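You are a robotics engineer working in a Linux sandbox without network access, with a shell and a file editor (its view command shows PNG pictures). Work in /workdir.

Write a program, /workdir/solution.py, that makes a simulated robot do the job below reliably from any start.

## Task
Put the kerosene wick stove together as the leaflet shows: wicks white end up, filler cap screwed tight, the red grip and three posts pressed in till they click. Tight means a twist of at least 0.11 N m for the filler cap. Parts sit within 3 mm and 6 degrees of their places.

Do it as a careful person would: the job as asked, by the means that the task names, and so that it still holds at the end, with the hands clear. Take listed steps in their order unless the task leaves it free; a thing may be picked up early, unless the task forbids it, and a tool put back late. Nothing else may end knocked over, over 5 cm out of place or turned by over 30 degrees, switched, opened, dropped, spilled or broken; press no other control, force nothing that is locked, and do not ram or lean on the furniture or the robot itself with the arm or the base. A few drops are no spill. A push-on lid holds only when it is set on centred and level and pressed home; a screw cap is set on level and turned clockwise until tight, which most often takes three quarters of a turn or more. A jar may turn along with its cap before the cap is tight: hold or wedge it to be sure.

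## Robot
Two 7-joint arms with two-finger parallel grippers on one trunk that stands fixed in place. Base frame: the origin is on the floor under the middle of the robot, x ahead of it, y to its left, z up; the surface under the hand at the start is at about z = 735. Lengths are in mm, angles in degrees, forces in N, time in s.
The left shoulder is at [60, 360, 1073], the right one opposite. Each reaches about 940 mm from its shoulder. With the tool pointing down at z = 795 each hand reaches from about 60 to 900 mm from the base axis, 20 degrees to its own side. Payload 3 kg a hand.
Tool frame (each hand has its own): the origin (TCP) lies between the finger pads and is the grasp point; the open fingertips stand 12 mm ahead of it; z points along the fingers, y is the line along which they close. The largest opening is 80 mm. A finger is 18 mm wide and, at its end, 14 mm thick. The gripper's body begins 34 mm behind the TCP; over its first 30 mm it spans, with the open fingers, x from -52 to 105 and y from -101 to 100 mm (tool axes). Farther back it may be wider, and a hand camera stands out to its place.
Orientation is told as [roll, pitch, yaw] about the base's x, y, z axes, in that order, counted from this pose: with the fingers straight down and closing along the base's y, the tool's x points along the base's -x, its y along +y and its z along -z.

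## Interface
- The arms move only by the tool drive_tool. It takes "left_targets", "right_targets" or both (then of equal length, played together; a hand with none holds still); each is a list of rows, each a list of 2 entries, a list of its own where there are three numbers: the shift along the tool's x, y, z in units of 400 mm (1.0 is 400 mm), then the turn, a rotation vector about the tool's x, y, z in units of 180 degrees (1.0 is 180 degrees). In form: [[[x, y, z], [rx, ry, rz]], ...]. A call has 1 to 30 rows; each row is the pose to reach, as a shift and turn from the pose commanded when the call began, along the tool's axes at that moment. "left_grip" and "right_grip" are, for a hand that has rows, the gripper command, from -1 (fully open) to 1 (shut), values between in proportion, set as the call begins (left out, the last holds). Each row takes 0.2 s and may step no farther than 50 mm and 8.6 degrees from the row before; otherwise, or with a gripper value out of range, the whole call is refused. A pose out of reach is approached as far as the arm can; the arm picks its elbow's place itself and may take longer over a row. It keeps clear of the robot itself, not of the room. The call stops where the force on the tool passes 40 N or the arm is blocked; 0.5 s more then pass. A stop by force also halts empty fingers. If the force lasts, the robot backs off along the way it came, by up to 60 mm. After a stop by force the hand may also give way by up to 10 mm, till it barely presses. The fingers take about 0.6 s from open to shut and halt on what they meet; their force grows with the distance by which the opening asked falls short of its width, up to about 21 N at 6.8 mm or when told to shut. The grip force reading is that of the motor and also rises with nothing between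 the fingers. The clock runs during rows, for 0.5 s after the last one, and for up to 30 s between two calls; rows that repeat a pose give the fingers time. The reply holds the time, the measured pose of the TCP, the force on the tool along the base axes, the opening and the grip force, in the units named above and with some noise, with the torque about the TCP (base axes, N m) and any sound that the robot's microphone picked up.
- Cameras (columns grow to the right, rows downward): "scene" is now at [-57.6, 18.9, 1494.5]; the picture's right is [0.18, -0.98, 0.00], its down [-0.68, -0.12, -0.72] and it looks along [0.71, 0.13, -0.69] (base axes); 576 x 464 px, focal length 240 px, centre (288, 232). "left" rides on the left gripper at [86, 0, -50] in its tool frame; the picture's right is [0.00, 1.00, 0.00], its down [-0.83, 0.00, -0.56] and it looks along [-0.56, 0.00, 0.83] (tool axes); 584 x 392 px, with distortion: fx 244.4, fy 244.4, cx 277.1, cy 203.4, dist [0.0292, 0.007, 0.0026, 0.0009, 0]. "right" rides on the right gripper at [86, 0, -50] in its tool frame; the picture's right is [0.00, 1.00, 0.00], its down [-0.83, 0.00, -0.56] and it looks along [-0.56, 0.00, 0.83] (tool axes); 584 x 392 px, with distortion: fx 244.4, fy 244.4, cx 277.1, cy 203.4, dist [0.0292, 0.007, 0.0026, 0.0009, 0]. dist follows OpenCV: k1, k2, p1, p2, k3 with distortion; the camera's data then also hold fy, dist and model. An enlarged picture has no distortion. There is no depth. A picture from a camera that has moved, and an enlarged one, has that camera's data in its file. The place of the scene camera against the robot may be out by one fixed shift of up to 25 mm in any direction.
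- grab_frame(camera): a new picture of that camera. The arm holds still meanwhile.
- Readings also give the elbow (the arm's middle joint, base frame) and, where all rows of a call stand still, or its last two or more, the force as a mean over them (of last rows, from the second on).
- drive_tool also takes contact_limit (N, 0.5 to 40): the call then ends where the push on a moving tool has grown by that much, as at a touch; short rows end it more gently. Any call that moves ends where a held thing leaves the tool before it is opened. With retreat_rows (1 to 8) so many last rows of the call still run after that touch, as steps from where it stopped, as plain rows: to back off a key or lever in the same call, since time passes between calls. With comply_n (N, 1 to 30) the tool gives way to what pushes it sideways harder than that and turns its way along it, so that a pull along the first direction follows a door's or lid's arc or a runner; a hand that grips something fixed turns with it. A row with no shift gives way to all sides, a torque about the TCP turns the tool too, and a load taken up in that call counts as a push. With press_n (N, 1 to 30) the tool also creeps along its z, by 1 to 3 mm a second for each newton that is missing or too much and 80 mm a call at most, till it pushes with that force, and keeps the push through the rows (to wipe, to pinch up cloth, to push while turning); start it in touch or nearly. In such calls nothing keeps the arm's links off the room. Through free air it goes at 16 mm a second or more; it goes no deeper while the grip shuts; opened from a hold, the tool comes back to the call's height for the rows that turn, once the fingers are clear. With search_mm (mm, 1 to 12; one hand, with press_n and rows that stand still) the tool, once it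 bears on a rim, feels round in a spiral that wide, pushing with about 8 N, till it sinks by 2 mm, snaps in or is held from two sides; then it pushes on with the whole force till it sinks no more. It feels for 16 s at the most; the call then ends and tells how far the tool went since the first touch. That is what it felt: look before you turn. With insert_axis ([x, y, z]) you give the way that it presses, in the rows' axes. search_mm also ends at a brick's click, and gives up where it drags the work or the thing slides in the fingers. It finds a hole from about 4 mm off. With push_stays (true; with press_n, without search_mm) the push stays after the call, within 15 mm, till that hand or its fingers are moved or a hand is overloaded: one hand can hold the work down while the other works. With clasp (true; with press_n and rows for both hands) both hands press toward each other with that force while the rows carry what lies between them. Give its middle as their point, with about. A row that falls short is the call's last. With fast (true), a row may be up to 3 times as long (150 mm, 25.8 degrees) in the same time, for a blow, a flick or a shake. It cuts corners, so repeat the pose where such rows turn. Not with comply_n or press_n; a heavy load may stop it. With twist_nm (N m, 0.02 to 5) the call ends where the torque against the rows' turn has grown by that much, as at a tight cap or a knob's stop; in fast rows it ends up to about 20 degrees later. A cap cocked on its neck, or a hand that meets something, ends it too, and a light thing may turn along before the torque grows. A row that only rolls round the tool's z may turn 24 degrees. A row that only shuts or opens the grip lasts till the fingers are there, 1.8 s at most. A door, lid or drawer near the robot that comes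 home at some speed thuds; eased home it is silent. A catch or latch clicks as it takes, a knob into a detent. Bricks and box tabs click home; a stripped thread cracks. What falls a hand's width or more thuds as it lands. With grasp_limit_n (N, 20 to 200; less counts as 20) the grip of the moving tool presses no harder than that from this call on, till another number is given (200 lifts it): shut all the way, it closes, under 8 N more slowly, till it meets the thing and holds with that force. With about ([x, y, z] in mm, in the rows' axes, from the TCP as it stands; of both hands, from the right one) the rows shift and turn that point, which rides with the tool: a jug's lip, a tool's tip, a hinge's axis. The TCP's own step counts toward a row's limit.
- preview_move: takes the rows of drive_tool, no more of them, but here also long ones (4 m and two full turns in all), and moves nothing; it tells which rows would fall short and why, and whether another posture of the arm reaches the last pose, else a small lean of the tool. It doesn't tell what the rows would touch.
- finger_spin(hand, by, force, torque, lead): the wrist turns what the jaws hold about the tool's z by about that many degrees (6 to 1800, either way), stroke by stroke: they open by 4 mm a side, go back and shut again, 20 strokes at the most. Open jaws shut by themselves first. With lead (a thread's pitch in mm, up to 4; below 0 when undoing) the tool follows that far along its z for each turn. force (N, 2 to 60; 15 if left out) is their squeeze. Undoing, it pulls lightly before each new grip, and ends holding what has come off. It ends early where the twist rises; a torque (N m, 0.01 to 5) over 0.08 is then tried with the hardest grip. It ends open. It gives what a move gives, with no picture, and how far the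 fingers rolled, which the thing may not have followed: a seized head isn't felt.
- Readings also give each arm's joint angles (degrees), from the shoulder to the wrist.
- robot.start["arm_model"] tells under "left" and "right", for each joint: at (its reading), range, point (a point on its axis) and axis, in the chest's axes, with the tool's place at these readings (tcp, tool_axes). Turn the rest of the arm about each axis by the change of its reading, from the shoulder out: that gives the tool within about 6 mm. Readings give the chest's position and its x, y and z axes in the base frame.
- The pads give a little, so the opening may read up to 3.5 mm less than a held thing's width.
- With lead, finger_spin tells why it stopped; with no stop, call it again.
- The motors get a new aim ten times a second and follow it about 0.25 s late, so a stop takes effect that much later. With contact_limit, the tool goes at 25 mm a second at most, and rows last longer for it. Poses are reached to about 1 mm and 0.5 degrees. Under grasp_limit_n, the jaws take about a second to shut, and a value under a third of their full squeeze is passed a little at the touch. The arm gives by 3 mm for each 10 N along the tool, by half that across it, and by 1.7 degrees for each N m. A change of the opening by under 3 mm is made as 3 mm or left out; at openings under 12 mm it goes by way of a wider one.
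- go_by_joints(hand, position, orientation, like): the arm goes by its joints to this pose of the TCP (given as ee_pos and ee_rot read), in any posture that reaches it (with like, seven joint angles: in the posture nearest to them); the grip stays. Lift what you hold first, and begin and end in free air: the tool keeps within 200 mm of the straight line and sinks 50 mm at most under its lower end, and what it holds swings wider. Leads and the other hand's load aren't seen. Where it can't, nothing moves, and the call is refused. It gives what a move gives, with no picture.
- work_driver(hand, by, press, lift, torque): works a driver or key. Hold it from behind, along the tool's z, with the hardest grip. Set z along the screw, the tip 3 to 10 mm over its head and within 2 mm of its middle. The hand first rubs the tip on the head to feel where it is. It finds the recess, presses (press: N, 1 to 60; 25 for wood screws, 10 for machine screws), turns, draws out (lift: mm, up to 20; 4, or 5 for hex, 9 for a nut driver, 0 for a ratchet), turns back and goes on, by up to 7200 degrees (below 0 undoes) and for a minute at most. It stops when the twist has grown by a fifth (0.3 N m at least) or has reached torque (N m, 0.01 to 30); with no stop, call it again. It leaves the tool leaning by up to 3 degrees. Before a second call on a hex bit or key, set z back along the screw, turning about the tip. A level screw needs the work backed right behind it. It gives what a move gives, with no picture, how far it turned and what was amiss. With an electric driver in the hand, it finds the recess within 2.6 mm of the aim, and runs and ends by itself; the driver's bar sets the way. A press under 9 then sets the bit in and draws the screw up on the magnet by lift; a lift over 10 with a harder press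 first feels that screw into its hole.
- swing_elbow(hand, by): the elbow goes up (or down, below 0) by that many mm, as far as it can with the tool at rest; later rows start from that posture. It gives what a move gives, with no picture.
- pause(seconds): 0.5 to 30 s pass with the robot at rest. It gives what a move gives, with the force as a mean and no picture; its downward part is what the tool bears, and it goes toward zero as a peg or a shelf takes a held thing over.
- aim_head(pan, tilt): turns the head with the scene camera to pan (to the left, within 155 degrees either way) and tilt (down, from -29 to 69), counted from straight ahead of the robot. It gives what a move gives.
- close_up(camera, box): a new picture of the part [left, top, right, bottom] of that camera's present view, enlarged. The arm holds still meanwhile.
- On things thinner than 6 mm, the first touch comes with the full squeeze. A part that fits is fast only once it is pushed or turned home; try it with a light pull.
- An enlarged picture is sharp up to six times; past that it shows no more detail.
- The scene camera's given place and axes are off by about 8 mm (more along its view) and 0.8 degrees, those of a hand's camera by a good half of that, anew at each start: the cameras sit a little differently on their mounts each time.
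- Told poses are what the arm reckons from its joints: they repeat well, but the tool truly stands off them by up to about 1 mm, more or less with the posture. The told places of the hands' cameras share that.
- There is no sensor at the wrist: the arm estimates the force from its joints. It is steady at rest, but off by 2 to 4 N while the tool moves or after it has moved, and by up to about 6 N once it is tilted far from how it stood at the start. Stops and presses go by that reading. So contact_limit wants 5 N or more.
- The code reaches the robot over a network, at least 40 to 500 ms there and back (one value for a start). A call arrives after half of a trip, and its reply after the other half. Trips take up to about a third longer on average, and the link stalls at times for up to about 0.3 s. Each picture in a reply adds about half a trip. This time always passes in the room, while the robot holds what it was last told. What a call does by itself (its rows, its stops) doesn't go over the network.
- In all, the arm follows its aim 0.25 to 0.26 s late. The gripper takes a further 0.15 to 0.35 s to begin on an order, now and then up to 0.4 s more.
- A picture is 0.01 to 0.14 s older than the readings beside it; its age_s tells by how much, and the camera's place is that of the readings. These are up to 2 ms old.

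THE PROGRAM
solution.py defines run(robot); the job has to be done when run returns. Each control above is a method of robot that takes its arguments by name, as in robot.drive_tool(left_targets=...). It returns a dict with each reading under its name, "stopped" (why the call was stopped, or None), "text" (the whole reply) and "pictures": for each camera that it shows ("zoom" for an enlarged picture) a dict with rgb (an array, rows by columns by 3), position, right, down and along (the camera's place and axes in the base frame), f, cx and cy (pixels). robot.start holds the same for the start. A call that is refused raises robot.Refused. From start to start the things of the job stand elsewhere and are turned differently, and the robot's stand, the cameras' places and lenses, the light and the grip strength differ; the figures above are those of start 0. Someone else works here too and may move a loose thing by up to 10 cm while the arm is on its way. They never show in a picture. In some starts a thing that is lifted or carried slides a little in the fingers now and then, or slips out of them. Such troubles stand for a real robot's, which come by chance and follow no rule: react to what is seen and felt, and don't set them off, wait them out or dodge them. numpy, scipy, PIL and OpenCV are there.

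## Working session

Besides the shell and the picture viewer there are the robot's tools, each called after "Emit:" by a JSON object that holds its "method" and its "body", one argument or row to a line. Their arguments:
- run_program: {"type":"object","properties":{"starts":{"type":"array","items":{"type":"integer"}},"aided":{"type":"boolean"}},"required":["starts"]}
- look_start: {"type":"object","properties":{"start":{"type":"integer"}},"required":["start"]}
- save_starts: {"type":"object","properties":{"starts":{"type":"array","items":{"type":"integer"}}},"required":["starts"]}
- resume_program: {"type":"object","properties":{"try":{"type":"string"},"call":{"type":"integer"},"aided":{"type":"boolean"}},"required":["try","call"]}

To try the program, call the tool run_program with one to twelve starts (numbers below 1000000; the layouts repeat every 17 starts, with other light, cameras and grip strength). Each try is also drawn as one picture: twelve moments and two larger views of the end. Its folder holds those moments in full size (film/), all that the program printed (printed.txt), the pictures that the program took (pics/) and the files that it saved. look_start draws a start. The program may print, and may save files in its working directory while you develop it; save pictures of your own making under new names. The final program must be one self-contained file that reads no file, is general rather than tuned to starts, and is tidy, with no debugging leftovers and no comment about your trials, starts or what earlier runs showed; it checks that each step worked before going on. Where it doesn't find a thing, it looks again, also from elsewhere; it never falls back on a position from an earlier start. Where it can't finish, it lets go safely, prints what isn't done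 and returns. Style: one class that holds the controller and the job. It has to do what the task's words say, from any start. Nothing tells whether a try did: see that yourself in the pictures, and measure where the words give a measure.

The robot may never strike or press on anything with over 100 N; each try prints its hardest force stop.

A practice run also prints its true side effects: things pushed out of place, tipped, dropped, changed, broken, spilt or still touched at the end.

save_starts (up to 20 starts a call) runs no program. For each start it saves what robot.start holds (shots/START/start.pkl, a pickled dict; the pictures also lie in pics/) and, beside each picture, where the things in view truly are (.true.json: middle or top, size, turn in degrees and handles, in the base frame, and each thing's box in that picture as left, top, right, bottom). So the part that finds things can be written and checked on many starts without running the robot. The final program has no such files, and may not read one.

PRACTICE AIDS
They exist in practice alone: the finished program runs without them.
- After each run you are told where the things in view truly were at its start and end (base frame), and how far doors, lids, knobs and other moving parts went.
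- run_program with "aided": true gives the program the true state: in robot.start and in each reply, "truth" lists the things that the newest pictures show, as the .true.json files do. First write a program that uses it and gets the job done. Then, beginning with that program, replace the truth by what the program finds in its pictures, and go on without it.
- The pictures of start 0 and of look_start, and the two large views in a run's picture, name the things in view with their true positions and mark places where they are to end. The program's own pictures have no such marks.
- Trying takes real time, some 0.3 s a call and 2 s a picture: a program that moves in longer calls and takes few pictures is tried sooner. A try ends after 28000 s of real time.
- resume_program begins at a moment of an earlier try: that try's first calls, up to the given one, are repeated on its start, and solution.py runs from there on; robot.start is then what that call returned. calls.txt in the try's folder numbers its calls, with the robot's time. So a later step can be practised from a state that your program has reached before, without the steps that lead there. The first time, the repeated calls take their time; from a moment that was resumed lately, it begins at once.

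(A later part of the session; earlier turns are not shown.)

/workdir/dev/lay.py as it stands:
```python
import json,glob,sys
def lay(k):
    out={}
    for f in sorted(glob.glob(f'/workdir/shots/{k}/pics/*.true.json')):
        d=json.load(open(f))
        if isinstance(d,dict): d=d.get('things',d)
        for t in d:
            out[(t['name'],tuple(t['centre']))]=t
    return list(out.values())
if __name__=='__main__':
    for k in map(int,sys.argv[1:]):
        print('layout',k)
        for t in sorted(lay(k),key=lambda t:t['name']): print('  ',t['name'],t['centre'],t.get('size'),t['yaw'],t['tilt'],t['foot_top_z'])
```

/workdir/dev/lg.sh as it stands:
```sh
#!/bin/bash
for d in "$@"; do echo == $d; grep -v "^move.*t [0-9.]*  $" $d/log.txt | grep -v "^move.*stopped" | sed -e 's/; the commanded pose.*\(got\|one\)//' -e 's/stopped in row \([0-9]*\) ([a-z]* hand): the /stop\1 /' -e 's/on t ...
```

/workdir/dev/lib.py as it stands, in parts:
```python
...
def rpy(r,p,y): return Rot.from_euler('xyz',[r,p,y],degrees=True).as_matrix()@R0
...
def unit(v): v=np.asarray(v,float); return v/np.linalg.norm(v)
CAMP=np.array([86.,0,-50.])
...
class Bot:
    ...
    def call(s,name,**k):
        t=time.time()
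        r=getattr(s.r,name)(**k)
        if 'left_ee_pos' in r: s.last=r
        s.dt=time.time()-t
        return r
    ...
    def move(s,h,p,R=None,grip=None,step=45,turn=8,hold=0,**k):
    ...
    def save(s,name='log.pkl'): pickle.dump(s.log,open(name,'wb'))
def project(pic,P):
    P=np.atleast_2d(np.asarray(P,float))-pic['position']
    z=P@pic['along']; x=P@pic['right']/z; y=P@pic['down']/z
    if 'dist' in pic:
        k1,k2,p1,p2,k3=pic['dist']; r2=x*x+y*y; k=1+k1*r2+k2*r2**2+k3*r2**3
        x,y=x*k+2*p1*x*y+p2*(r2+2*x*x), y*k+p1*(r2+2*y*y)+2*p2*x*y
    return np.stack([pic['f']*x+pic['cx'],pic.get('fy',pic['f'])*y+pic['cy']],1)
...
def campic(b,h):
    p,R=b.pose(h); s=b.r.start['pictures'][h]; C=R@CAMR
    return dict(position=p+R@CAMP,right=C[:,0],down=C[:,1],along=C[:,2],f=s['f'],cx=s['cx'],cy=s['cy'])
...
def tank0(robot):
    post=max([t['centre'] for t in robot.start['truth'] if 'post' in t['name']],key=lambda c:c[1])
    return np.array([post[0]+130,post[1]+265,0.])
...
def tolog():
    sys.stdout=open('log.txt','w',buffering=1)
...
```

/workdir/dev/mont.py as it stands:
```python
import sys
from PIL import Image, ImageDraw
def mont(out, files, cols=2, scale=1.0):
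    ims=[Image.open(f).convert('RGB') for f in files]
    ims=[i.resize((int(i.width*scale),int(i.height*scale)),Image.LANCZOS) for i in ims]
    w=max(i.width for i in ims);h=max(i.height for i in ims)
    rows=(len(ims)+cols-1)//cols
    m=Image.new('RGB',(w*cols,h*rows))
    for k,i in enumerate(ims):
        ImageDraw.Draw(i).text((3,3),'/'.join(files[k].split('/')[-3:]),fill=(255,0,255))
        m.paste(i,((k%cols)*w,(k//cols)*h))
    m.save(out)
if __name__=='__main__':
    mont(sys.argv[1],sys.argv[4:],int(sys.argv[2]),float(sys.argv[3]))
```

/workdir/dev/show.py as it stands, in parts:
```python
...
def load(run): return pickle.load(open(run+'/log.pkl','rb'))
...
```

```bash
cd /workdir; dev/lg.sh runs/013_* runs/014_*
```

```text
== runs/013_start60
    [721.8 172.9 944.7] [-0.3, 0.0, 0.0] F [1.7, 0.8, -0.3] M [-0.06, 0.17, 0.07] op 0.0 28.1 t 159.7 stop5 force  
move left [721.8 172.9 944.7] [0. 0. 0.] err [ 0.3 -0.4 -1.5] [ 0.1 -0.5  0. ] F [-2.9, 1.7, 19.7] op 0.0 t 162.2  heard: snap
    [722.1 172.5 943.2] [0.1, -0.5, 0.0] F [-2.9, 1.7, 19.7] M [-0.01, 0.32, 0.08] op 0.0 28.2 t 162.2 None heard: snap
   T stove post [846.0, 99.0, 864.0] yaw -90.0 tilt 0 [797.0, 931.0]
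   T stove post [721.0, 173.0, 864.0] yaw -81.0 tilt 0 [797.0, 931.0]
   T stove post [719.0, 28.0, 864.0] yaw -90.0 tilt 0 [797.0, 931.0]
   T pan support [683.0, 425.0, 797.0] yaw -75.0 tilt 0 [785.0, 809.0]
   T pan support [683.0, 425.0, 975.0] yaw -75.0 tilt 0 [963.0, 987.0]
   T pan support [762.0, 100.0, 974.0] yaw -90.0 tilt 0 [962.0, 986.0]
   T stove post [846.0, 99.0, 864.0] yaw -90.0 tilt 0 [797.0, 931.0]
   T stove post [721.0, 173.0, 864.0] yaw -81.0 tilt 0 [797.0, 931.0]
   T stove post [719.0, 28.0, 864.0] yaw -90.0 tilt 0 [797.0, 931.0]
    [716.3  99.9 935.4] [-0.1, 0.1, -0.1] F [1.9, -0.2, -0.6] M [-0.03, 0.24, -0.02] op 5.8 36.9 t 178.7 stop9 force  
   T pan support [763.0, 100.0, 930.0] yaw -90.0 tilt 0 [917.0, 942.0]
   T stove post [846.0, 99.0, 864.0] yaw -90.0 tilt 0 [797.0, 931.0]
   T stove post [721.0, 173.0, 864.0] yaw -81.0 tilt 0 [797.0, 931.0]
   T stove post [719.0, 28.0, 864.0] yaw -90.0 tilt 0 [797.0, 931.0]
   T pan support [763.0, 100.0, 929.0] yaw -90.0 tilt 0 [918.0, 941.0]
   T stove post [846.0, 99.0, 864.0] yaw -90.0 tilt 0 [797.0, 931.0]
   T stove post [721.0, 173.0, 864.0] yaw -81.0 tilt 0 [797.0, 931.0]
   T stove post [719.0, 28.0, 864.0] yaw -90.0 tilt 0 [797.0, 931.0]
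== runs/014_start9
    [652.8 114.9 819.5] [0.1, 0.4, -17.2] F [1.0, 0.6, -0.1] M [-0.03, 0.15, 0.06] op 43.5 0.0 t 124.7 the twist at the wrist rose to the torque asked for fingers rolled: 2.0 | strokes: 2
   T filler cap [653.0, 115.0, 807.0] yaw -90.0 tilt 0 [798.0, 816.0]
    [652.8 114.9 819.4] [0.1, 0.4, -18.8] F [-0.6, 1.4, -0.3] M [-0.23, -0.02, 0.06] op 42.6 0.0 t 137.8 the twist at the wrist rose to the torque asked for fingers rolled: 2.0 | strokes: 2
   T filler cap [653.0, 115.0, 807.0] yaw -90.0 tilt 0 [798.0, 816.0]
    [652.9 114.5 819.6] [-0.3, 0.2, -78.6] F [-0.2, 0.1, 1.0] M [0.05, 0.04, -0.04] op 42.9 0.1 t 146.4 None fingers rolled: 60.0 | strokes: 1
   T filler cap [653.0, 115.0, 807.0] yaw -91.0 tilt 0 [798.0, 816.0]
    [782.7  39.1 823.8] [0.0, 0.2, -60.3] F [-0.9, 0.0, 1.8] M [-0.1, -0.12, -0.04] op 22.8 34.3 t 165.0 stop8 force  
   T wick raiser grip [783.0, 39.0, 812.0] yaw -147.0 tilt 0 [802.0, 822.0]
    [783.1  38.9 823.6] [0.0, -0.3, -60.0] F [-4.2, 0.1, 10.2] M [-0.05, -0.11, 0.02] op 22.8 34.5 t 168.2 None 
   T wick raiser grip [783.0, 39.0, 812.0] yaw -147.0 tilt 1 [802.0, 822.0]
    [783.3  38.7 823.6] [0.2, 0.0, -60.0] F [-7.7, 1.7, 15.2] M [-0.19, -0.06, -0.03] op 22.8 33.8 t 171.3 None 
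   T wick raiser grip [783.0, 39.0, 812.0] yaw -147.0 tilt 0 [802.0, 822.0]
move left [783.3  38.7 823.6] [  0.   0. -60.] err [ 0.5 -0.3 -1.4] [-0.27  0.07 -0.1 ] F [-13.5, 4.0, 22.4] op 22.8 t 174.4  heard: snap
    [783.8  38.4 822.2] [-0.2, -0.2, -60.1] F [-13.5, 4.0, 22.4] M [-0.08, -0.03, -0.05] op 22.8 34.0 t 174.4 None heard: snap
   T wick raiser grip [784.0, 38.0, 811.0] yaw -146.0 tilt 1 [801.0, 821.0]
    [784.3  37.5 820.1] [0.2, -0.3, -60.1] F [-12.8, 3.9, 29.2] M [-0.13, 0.11, 0.04] op 22.8 34.0 t 177.6 None 
   T wick raiser grip [784.0, 38.0, 811.0] yaw -145.0 tilt 1 [801.0, 821.0]
    [784.6  37.4 820.1] [0.1, 0.3, -59.7] F [-4.5, 0.0, 14.7] M [-0.18, -0.01, -0.01] op 22.8 34.1 t 180.6 None 
   T wick raiser grip [784.0, 38.0, 811.0] yaw -145.0 tilt 1 [801.0, 821.0]
   T wick raiser grip [785.0, 38.0, 811.0] yaw -144.0 tilt 0 [801.0, 821.0]
```

```bash
cd /workdir; python3 - <<'E'
import pickle,numpy as np,sys
sys.path.insert(0,'dev')
from lib import *
np.set_printoptions(precision=2,suppress=True)
for k in (0,1,5,8,13):
    s=pickle.load(open(f'shots/{k}/start.pkl','rb'))
    for h in ('left','right'):
        p=s['pictures'][h]; R=rpy(*s[h+'_ee_rot']); t=np.array(s[h+'_ee_pos'])
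        print(k,h,t,s[h+'_ee_rot'],R.T@(p['position']-t),R.T@p['along'],R.T@p['right'],p['f'],p.get('fy'),p['cx'],p['cy'],p['rgb'].shape,p.get('dist'))
    p=s['pictures']['scene']; print('   scene',p['position'],p['along'],p['f'],p['rgb'].shape)
print([k for k in s if k!='pictures'])
print(s['text'])
E
python3 dev/mont.py tmp/a.png 3 0.85 shots/{0,8,12}/pics/000_left.png shots/{0,8,12}/pics/000_right.png shots/{0,8,12}/pics/000_scene.png
```

```text
0 left [ 579.6  276.2 1099.2] [0.0, 0.1, 0.0] [ 85.59  -0.2  -50.85] [-0.56 -0.    0.83] [-0.  1. -0.] 244.4 244.4 277.1 203.4 (392, 584, 3) [0.03 0.01 0.   0.   0.  ]
0 right [ 591.8 -264.8 1032.2] [0.0, 0.0, 0.0] [ 86.2   0.5 -50.1] [-0.56 -0.    0.83] [-0.  1.  0.] 244.4 244.4 277.1 203.4 (392, 584, 3) [0.03 0.01 0.   0.   0.  ]
   scene [ -57.6   18.9 1494.5] [ 0.71  0.13 -0.69] 240.2 (464, 576, 3)
1 left [ 468.7  279.8 1067.1] [-0.1, 0.0, 0.0] [ 86.    -0.49 -50.8 ] [-0.56  0.    0.83] [ 0.  1. -0.] 244.4 244.4 277.1 203.4 (392, 584, 3) [0.03 0.01 0.   0.   0.  ]
1 right [ 584.9 -210.3 1071.7] [0.0, 0.0, 0.0] [ 86.    0.4 -50.2] [-0.56  0.    0.83] [-0.  1. -0.] 244.4 244.4 277.1 203.4 (392, 584, 3) [0.03 0.01 0.   0.   0.  ]
   scene [ -49.5    7.2 1506.3] [ 0.79  0.05 -0.61] 255.6 (464, 576, 3)
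5 left [ 518.8  310.5 1099.1] [0.0, 0.0, 0.0] [ 86.3   0.6 -50.9] [-0.56  0.    0.83] [ 0.  1. -0.] 244.4 244.4 277.1 203.4 (392, 584, 3) [0.03 0.01 0.   0.   0.  ]
5 right [ 572.8 -169.6 1044.2] [0.0, 0.0, 0.0] [ 86.4  -0.5 -50.4] [-0.56  0.    0.83] [ 0.  1. -0.] 244.4 244.4 277.1 203.4 (392, 584, 3) [0.03 0.01 0.   0.   0.  ]
   scene [ -45.     3.6 1516.3] [ 0.84  0.03 -0.54] 233.5 (464, 576, 3)
8 left [ 571.2  272.2 1098.7] [-0.2, 0.1, 0.3] [ 86.59   0.47 -51.15] [-0.56 -0.    0.83] [-0.  1.  0.] 244.4 244.4 277.1 203.4 (392, 584, 3) [0.03 0.01 0.   0.   0.  ]
8 right [ 651.3 -248.9 1108.9] [0.0, 0.0, 0.0] [ 86.5  -0.4 -50.3] [-0.56  0.    0.83] [0. 1. 0.] 244.4 244.4 277.1 203.4 (392, 584, 3) [0.03 0.01 0.   0.   0.  ]
   scene [ -52.3   -0.1 1500.6] [ 0.76 -0.   -0.65] 274.0 (464, 576, 3)
13 left [ 599.7  298.3 1099.3] [0.0, 0.0, 0.0] [ 85.6   0.  -50.7] [-0.56  0.    0.83] [-0.  1. -0.] 244.4 244.4 277.1 203.4 (392, 584, 3) [0.03 0.01 0.   0.   0.  ]
13 right [ 540.2 -187.8 1023. ] [0.0, 0.0, 0.0] [ 86.5   0.2 -50.5] [-0.56  0.    0.83] [-0.  1. -0.] 244.4 244.4 277.1 203.4 (392, 584, 3) [0.03 0.01 0.   0.   0.  ]
   scene [ -57.4   19.9 1495.1] [ 0.72  0.13 -0.69] 214.5 (464, 576, 3)
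['stopped', 'text', 'time_s', 'left_ee_pos', 'left_ee_rot', 'left_ft_force', 'left_wrist_torque', 'left_opening', 'left_finger_force', 'left_joint angles', 'left_elbow', 'right_ee_pos', 'right_ee_rot', 'right_ft_force', 'right_wrist_torque', 'right_opening', 'right_finger_force', 'right_joint angles', 'right_elbow', 'chest position', 'chest axes', 'head pan, tilt', 'arm_model']
time_s: 0.0
left_ee_pos: [599.7, 298.3, 1099.3]
left_ee_rot: [0.0, 0.0, 0.0]
left_ft_force: [0.0, 0.0, 0.0]
left_wrist_torque: [0.0, 0.0, 0.0]
left_opening: 80.0
left_finger_force: 0.1
left_joint angles: [3.8, -1.9, 2.7, 116.6, 0.1, 65.3, 6.5]
left_elbow: [131.0, 350.9, 1391.9]
right_ee_pos: [540.2, -187.8, 1023.0]
right_ee_rot: [0.0, 0.0, 0.0]
right_ft_force: [0.0, 0.0, 0.0]
right_wrist_torque: [0.0, 0.0, 0.0]
right_opening: 80.0
right_finger_force: 0.0
right_joint angles: [15.0, -3.2, 4.7, 129.8, 0.3, 53.4, 19.5]
right_elbow: [121.1, -337.1, 1392.8]
chest position: [-0.1, 0.1, 1073.0]
chest axes: [[1.0, 0.0, 0.0], [0.0, 1.0, 0.0], [0.0, 0.0, 1.0]]
head pan, tilt: [10.5, 43.3]
```

View /workdir/tmp/a.png

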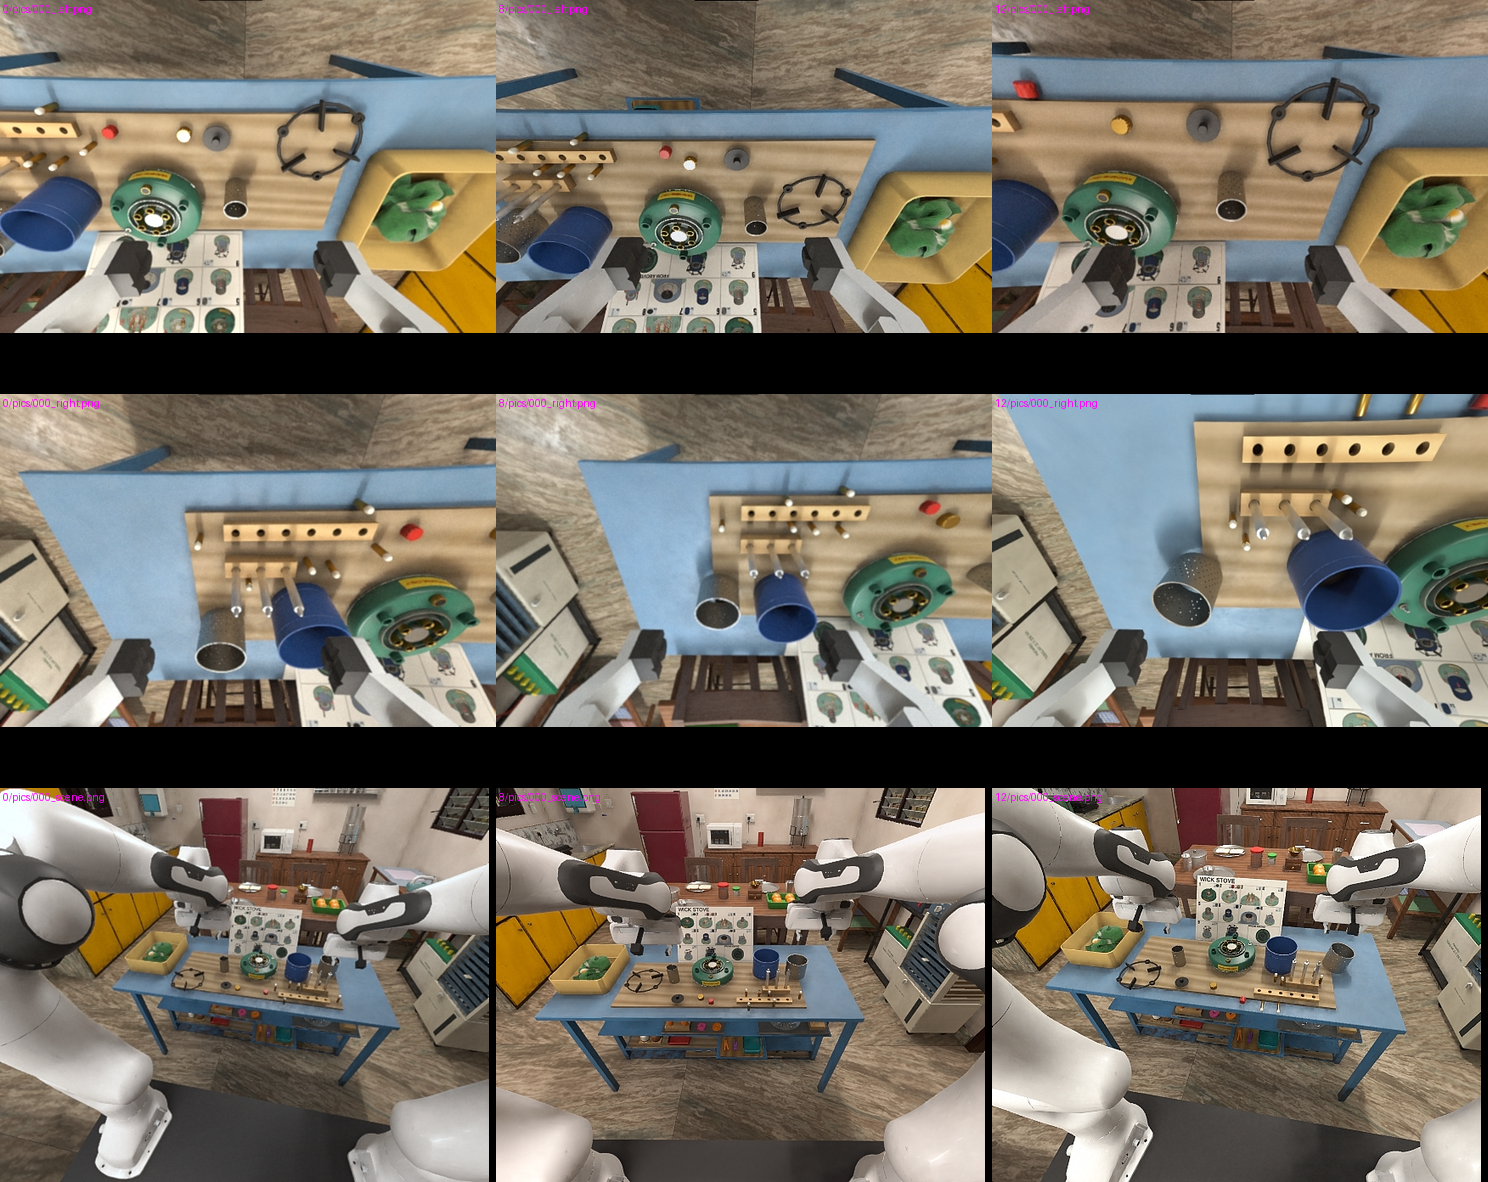

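```bash
cd /workdir; python3 - <<'E'
import sys; sys.path.insert(0,'dev')
from lay import lay
import numpy as np
for k in range(17):
    L=lay(k); post=max([t['centre'] for t in L if 'post' in t['name']],key=lambda c:c[1]); B=np.array([post[0]+70,post[1]+265,0])
    print(k,B[:2],len(L),'; '.join(f"{t['name'].split()[-1] if 'wick t' not in t['name'] else 'wick'} {(np.array(t['centre'])-B).astype(int).tolist()} t{t['tilt']} y{t['yaw']:.0f} f{t['foot_top_z'][0]:.0f}" for t in L if t['tilt']>1 or t['foot_top_z'][0]<745 or t['foot_top_z'][0]>748))
E
```

```text
0 [797.  90.] 16 wick [-182, -157, 758] t0 y42 f735
1 [797. 140.] 16 wick [-183, -238, 758] t0 y-117 f735
2 [747.  90.] 16 wick [-185, -135, 758] t0 y123 f735; wick [-182, -200, 758] t0 y-73 f735; wick [-197, -97, 741] t90 y-87 f732; grip [-197, 117, 747] t90 y-115 f732
3 [747. 190.] 16 wick [-198, -237, 741] t90 y-90 f732; wick [-177, -99, 758] t0 y-31 f735
4 [797. 140.] 16 wick [-137, -269, 770] t13 y-16 f746; wick [-176, -268, 758] t0 y118 f735; wick [-177, -439, 758] t0 y28 f735
5 [747. 140.] 16 wick [-197, -117, 741] t90 y-93 f732
6 [747. 140.] 16 wick [-172, -244, 754] t46 y159 f733; wick [-79, -455, 747] t72 y53 f732; grip [-181, 25, 747] t87 y82 f731
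7 [797. 190.] 16 wick [-198, -163, 741] t90 y-95 f733; wick [-198, -279, 741] t90 y91 f732; wick [-179, -403, 758] t0 y-58 f735
8 [847. 140.] 16 wick [-182, -179, 758] t0 y-51 f735
9 [747.  90.] 16 wick [-198, -141, 741] t90 y-89 f733; wick [-181, -216, 758] t0 y-54 f735
10 [797.  90.] 16 wick [-186, -211, 758] t0 y121 f735; wick [-179, -323, 758] t0 y120 f735; grip [-197, 90, 747] t90 y82 f732
11 [747. 140.] 16 sleeve [132, -429, 790] t13 y-10 f730
12 [747. 190.] 16 wick [-198, -226, 741] t90 y-89 f732; wick [-199, -164, 741] t90 y-91 f733; sleeve [80, -461, 789] t11 y70 f732; grip [-187, -87, 747] t90 y82 f732
13 [747. 140.] 16 wick [-179, -219, 758] t0 y-71 f735; wick [-177, -258, 758] t0 y162 f735
14 [797. 140.] 16 wick [-36, -446, 758] t0 y-16 f735
15 [747. 190.] 16 wick [-180, -165, 758] t0 y105 f735
16 [797.  90.] 16 wick [-181, -176, 758] t0 y-112 f735; grip [-180, 70, 747] t90 y89 f732
```

```bash
mkdir -p /workdir/src; cd /workdir; cat > dev/collect.py <<'E'
import sys,os
sys.path.insert(0,'/workdir/dev')
from lib import *
SH={'left':np.array([60,360,1073.]),'right':np.array([60,-360,1073.])}
def reach(h,p,R):
    z=R[:,2]; F=p-207*z-SH[h]; u=unit(F-z*(F@z)); return np.linalg.norm(F-88*u)
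def view(b,h,P,bear,slant,dist,half,tag):
    want=np.array([np.cos(np.radians(bear))*np.sin(np.radians(slant)),np.sin(np.radians(bear))*np.sin(np.radians(slant)),-np.cos(np.radians(slant))])
    best=None; az=np.degrees(np.arctan2(*(P-SH[h])[1::-1]))
    for yaw in (range(-180,96,10) if h=='left' else range(-90,181,10)):
        for pitch in (-30,-20,-10,0,10,20):
            R=rpy(0,pitch,yaw+az)
            for off in (-22,-11,0):
                a=np.radians(34.2-off); d=R@np.array([-np.sin(a),0,np.cos(a)])
                p=P-d*dist-R@CAMP
                if reach(h,p,R)>700 or p[2]<915 or (p+R@[105,0,-42])[2]<905: continue
                c=np.degrees(np.arccos(d@want))+abs(pitch)*.2+abs(off+11)*.2
                if best is None or c<best[0]: best=(c,p,R,yaw+az,pitch)
    if best is None: print('none',tag); return
    c,p,R,yaw,pitch=best
    p0,_=b.cmd[h]; y0,pi0=b.ang[h]; n=int(max(abs(yaw-y0)+abs(pitch-pi0),1)//100)+1
    for k in range(1,n+1): b.move(h,p0+(p-p0)*k/n,rpy(0,pi0+(pitch-pi0)*k/n,y0+(yaw-y0)*k/n))
    b.ang[h]=(yaw,pitch)
    cp=campic(b,h); u,v=project(cp,P)[0]; d=(P-cp['position'])@cp['along']
    w=min(cp['f']*half/d,285/2*584/392); hh=w*392/584; u=np.clip(u,w,584-w); v=np.clip(v,hh,285-hh+.01)
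    r=b.call('close_up',camera=h,box=[float(x) for x in (u-w,v-hh,u+w,v+hh)])
    b.log.append(dict(tag=tag,cam=h,pic=r['pictures']['zoom'],truth=r.get('truth'),state={k:v for k,v in b.last.items() if k not in('pictures','text','truth')}))
def park(b,h):
    p=np.array([430,500 if h=='left' else -480,1050.]); p0,_=b.cmd[h]; y0,pi0=b.ang[h]; n=int(max(abs(y0)+abs(pi0),1)//100)+1
    for k in range(1,n+1): b.move(h,p0+(p-p0)*k/n,rpy(0,pi0*(1-k/n),y0*(1-k/n)))
    b.ang[h]=(0,0)
def run(robot):
    tolog(); b=Bot(robot); b.ang={'left':(0,0),'right':(0,0)}
    T=tank0(robot)+Z*810; B=T-[62.5,0,50]
    park(b,'right'); h='left'
    for y in (400,270,140,10): view(b,h,B+[-75,y,0],0,23,300,400,'survey')
    for a in ((0,35,340),(0,35,210),(-80,30,260),(80,30,260),(-160,15,240)): view(b,h,T,*a,150,'tank')
    view(b,h,B+[-90,-140,0],-70,20,300,300,'side')
    park(b,h); h='right'
    for y in (-420,-300,-180,-60): view(b,h,B+[-75,y,0],0,23,300,400,'survey')
    for a in ((30,45,330),(30,40,230)): view(b,h,T,*a,150,'tank')
    view(b,h,B+[-90,-250,0],170,12,290,300,'side')
    view(b,h,B+[-90,-280,0],85,20,290,300,'side')
    view(b,h,B+[-90,-280,0],-85,20,290,300,'side')
    b.save()
E
echo "import sys; sys.path.insert(0,'/workdir/dev'); from collect import run" > solution.py; (sleep 100; free -m; top -bn1 | head -22) > tmp/top.txt 2>&1 &
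```

```text
(no output)
```

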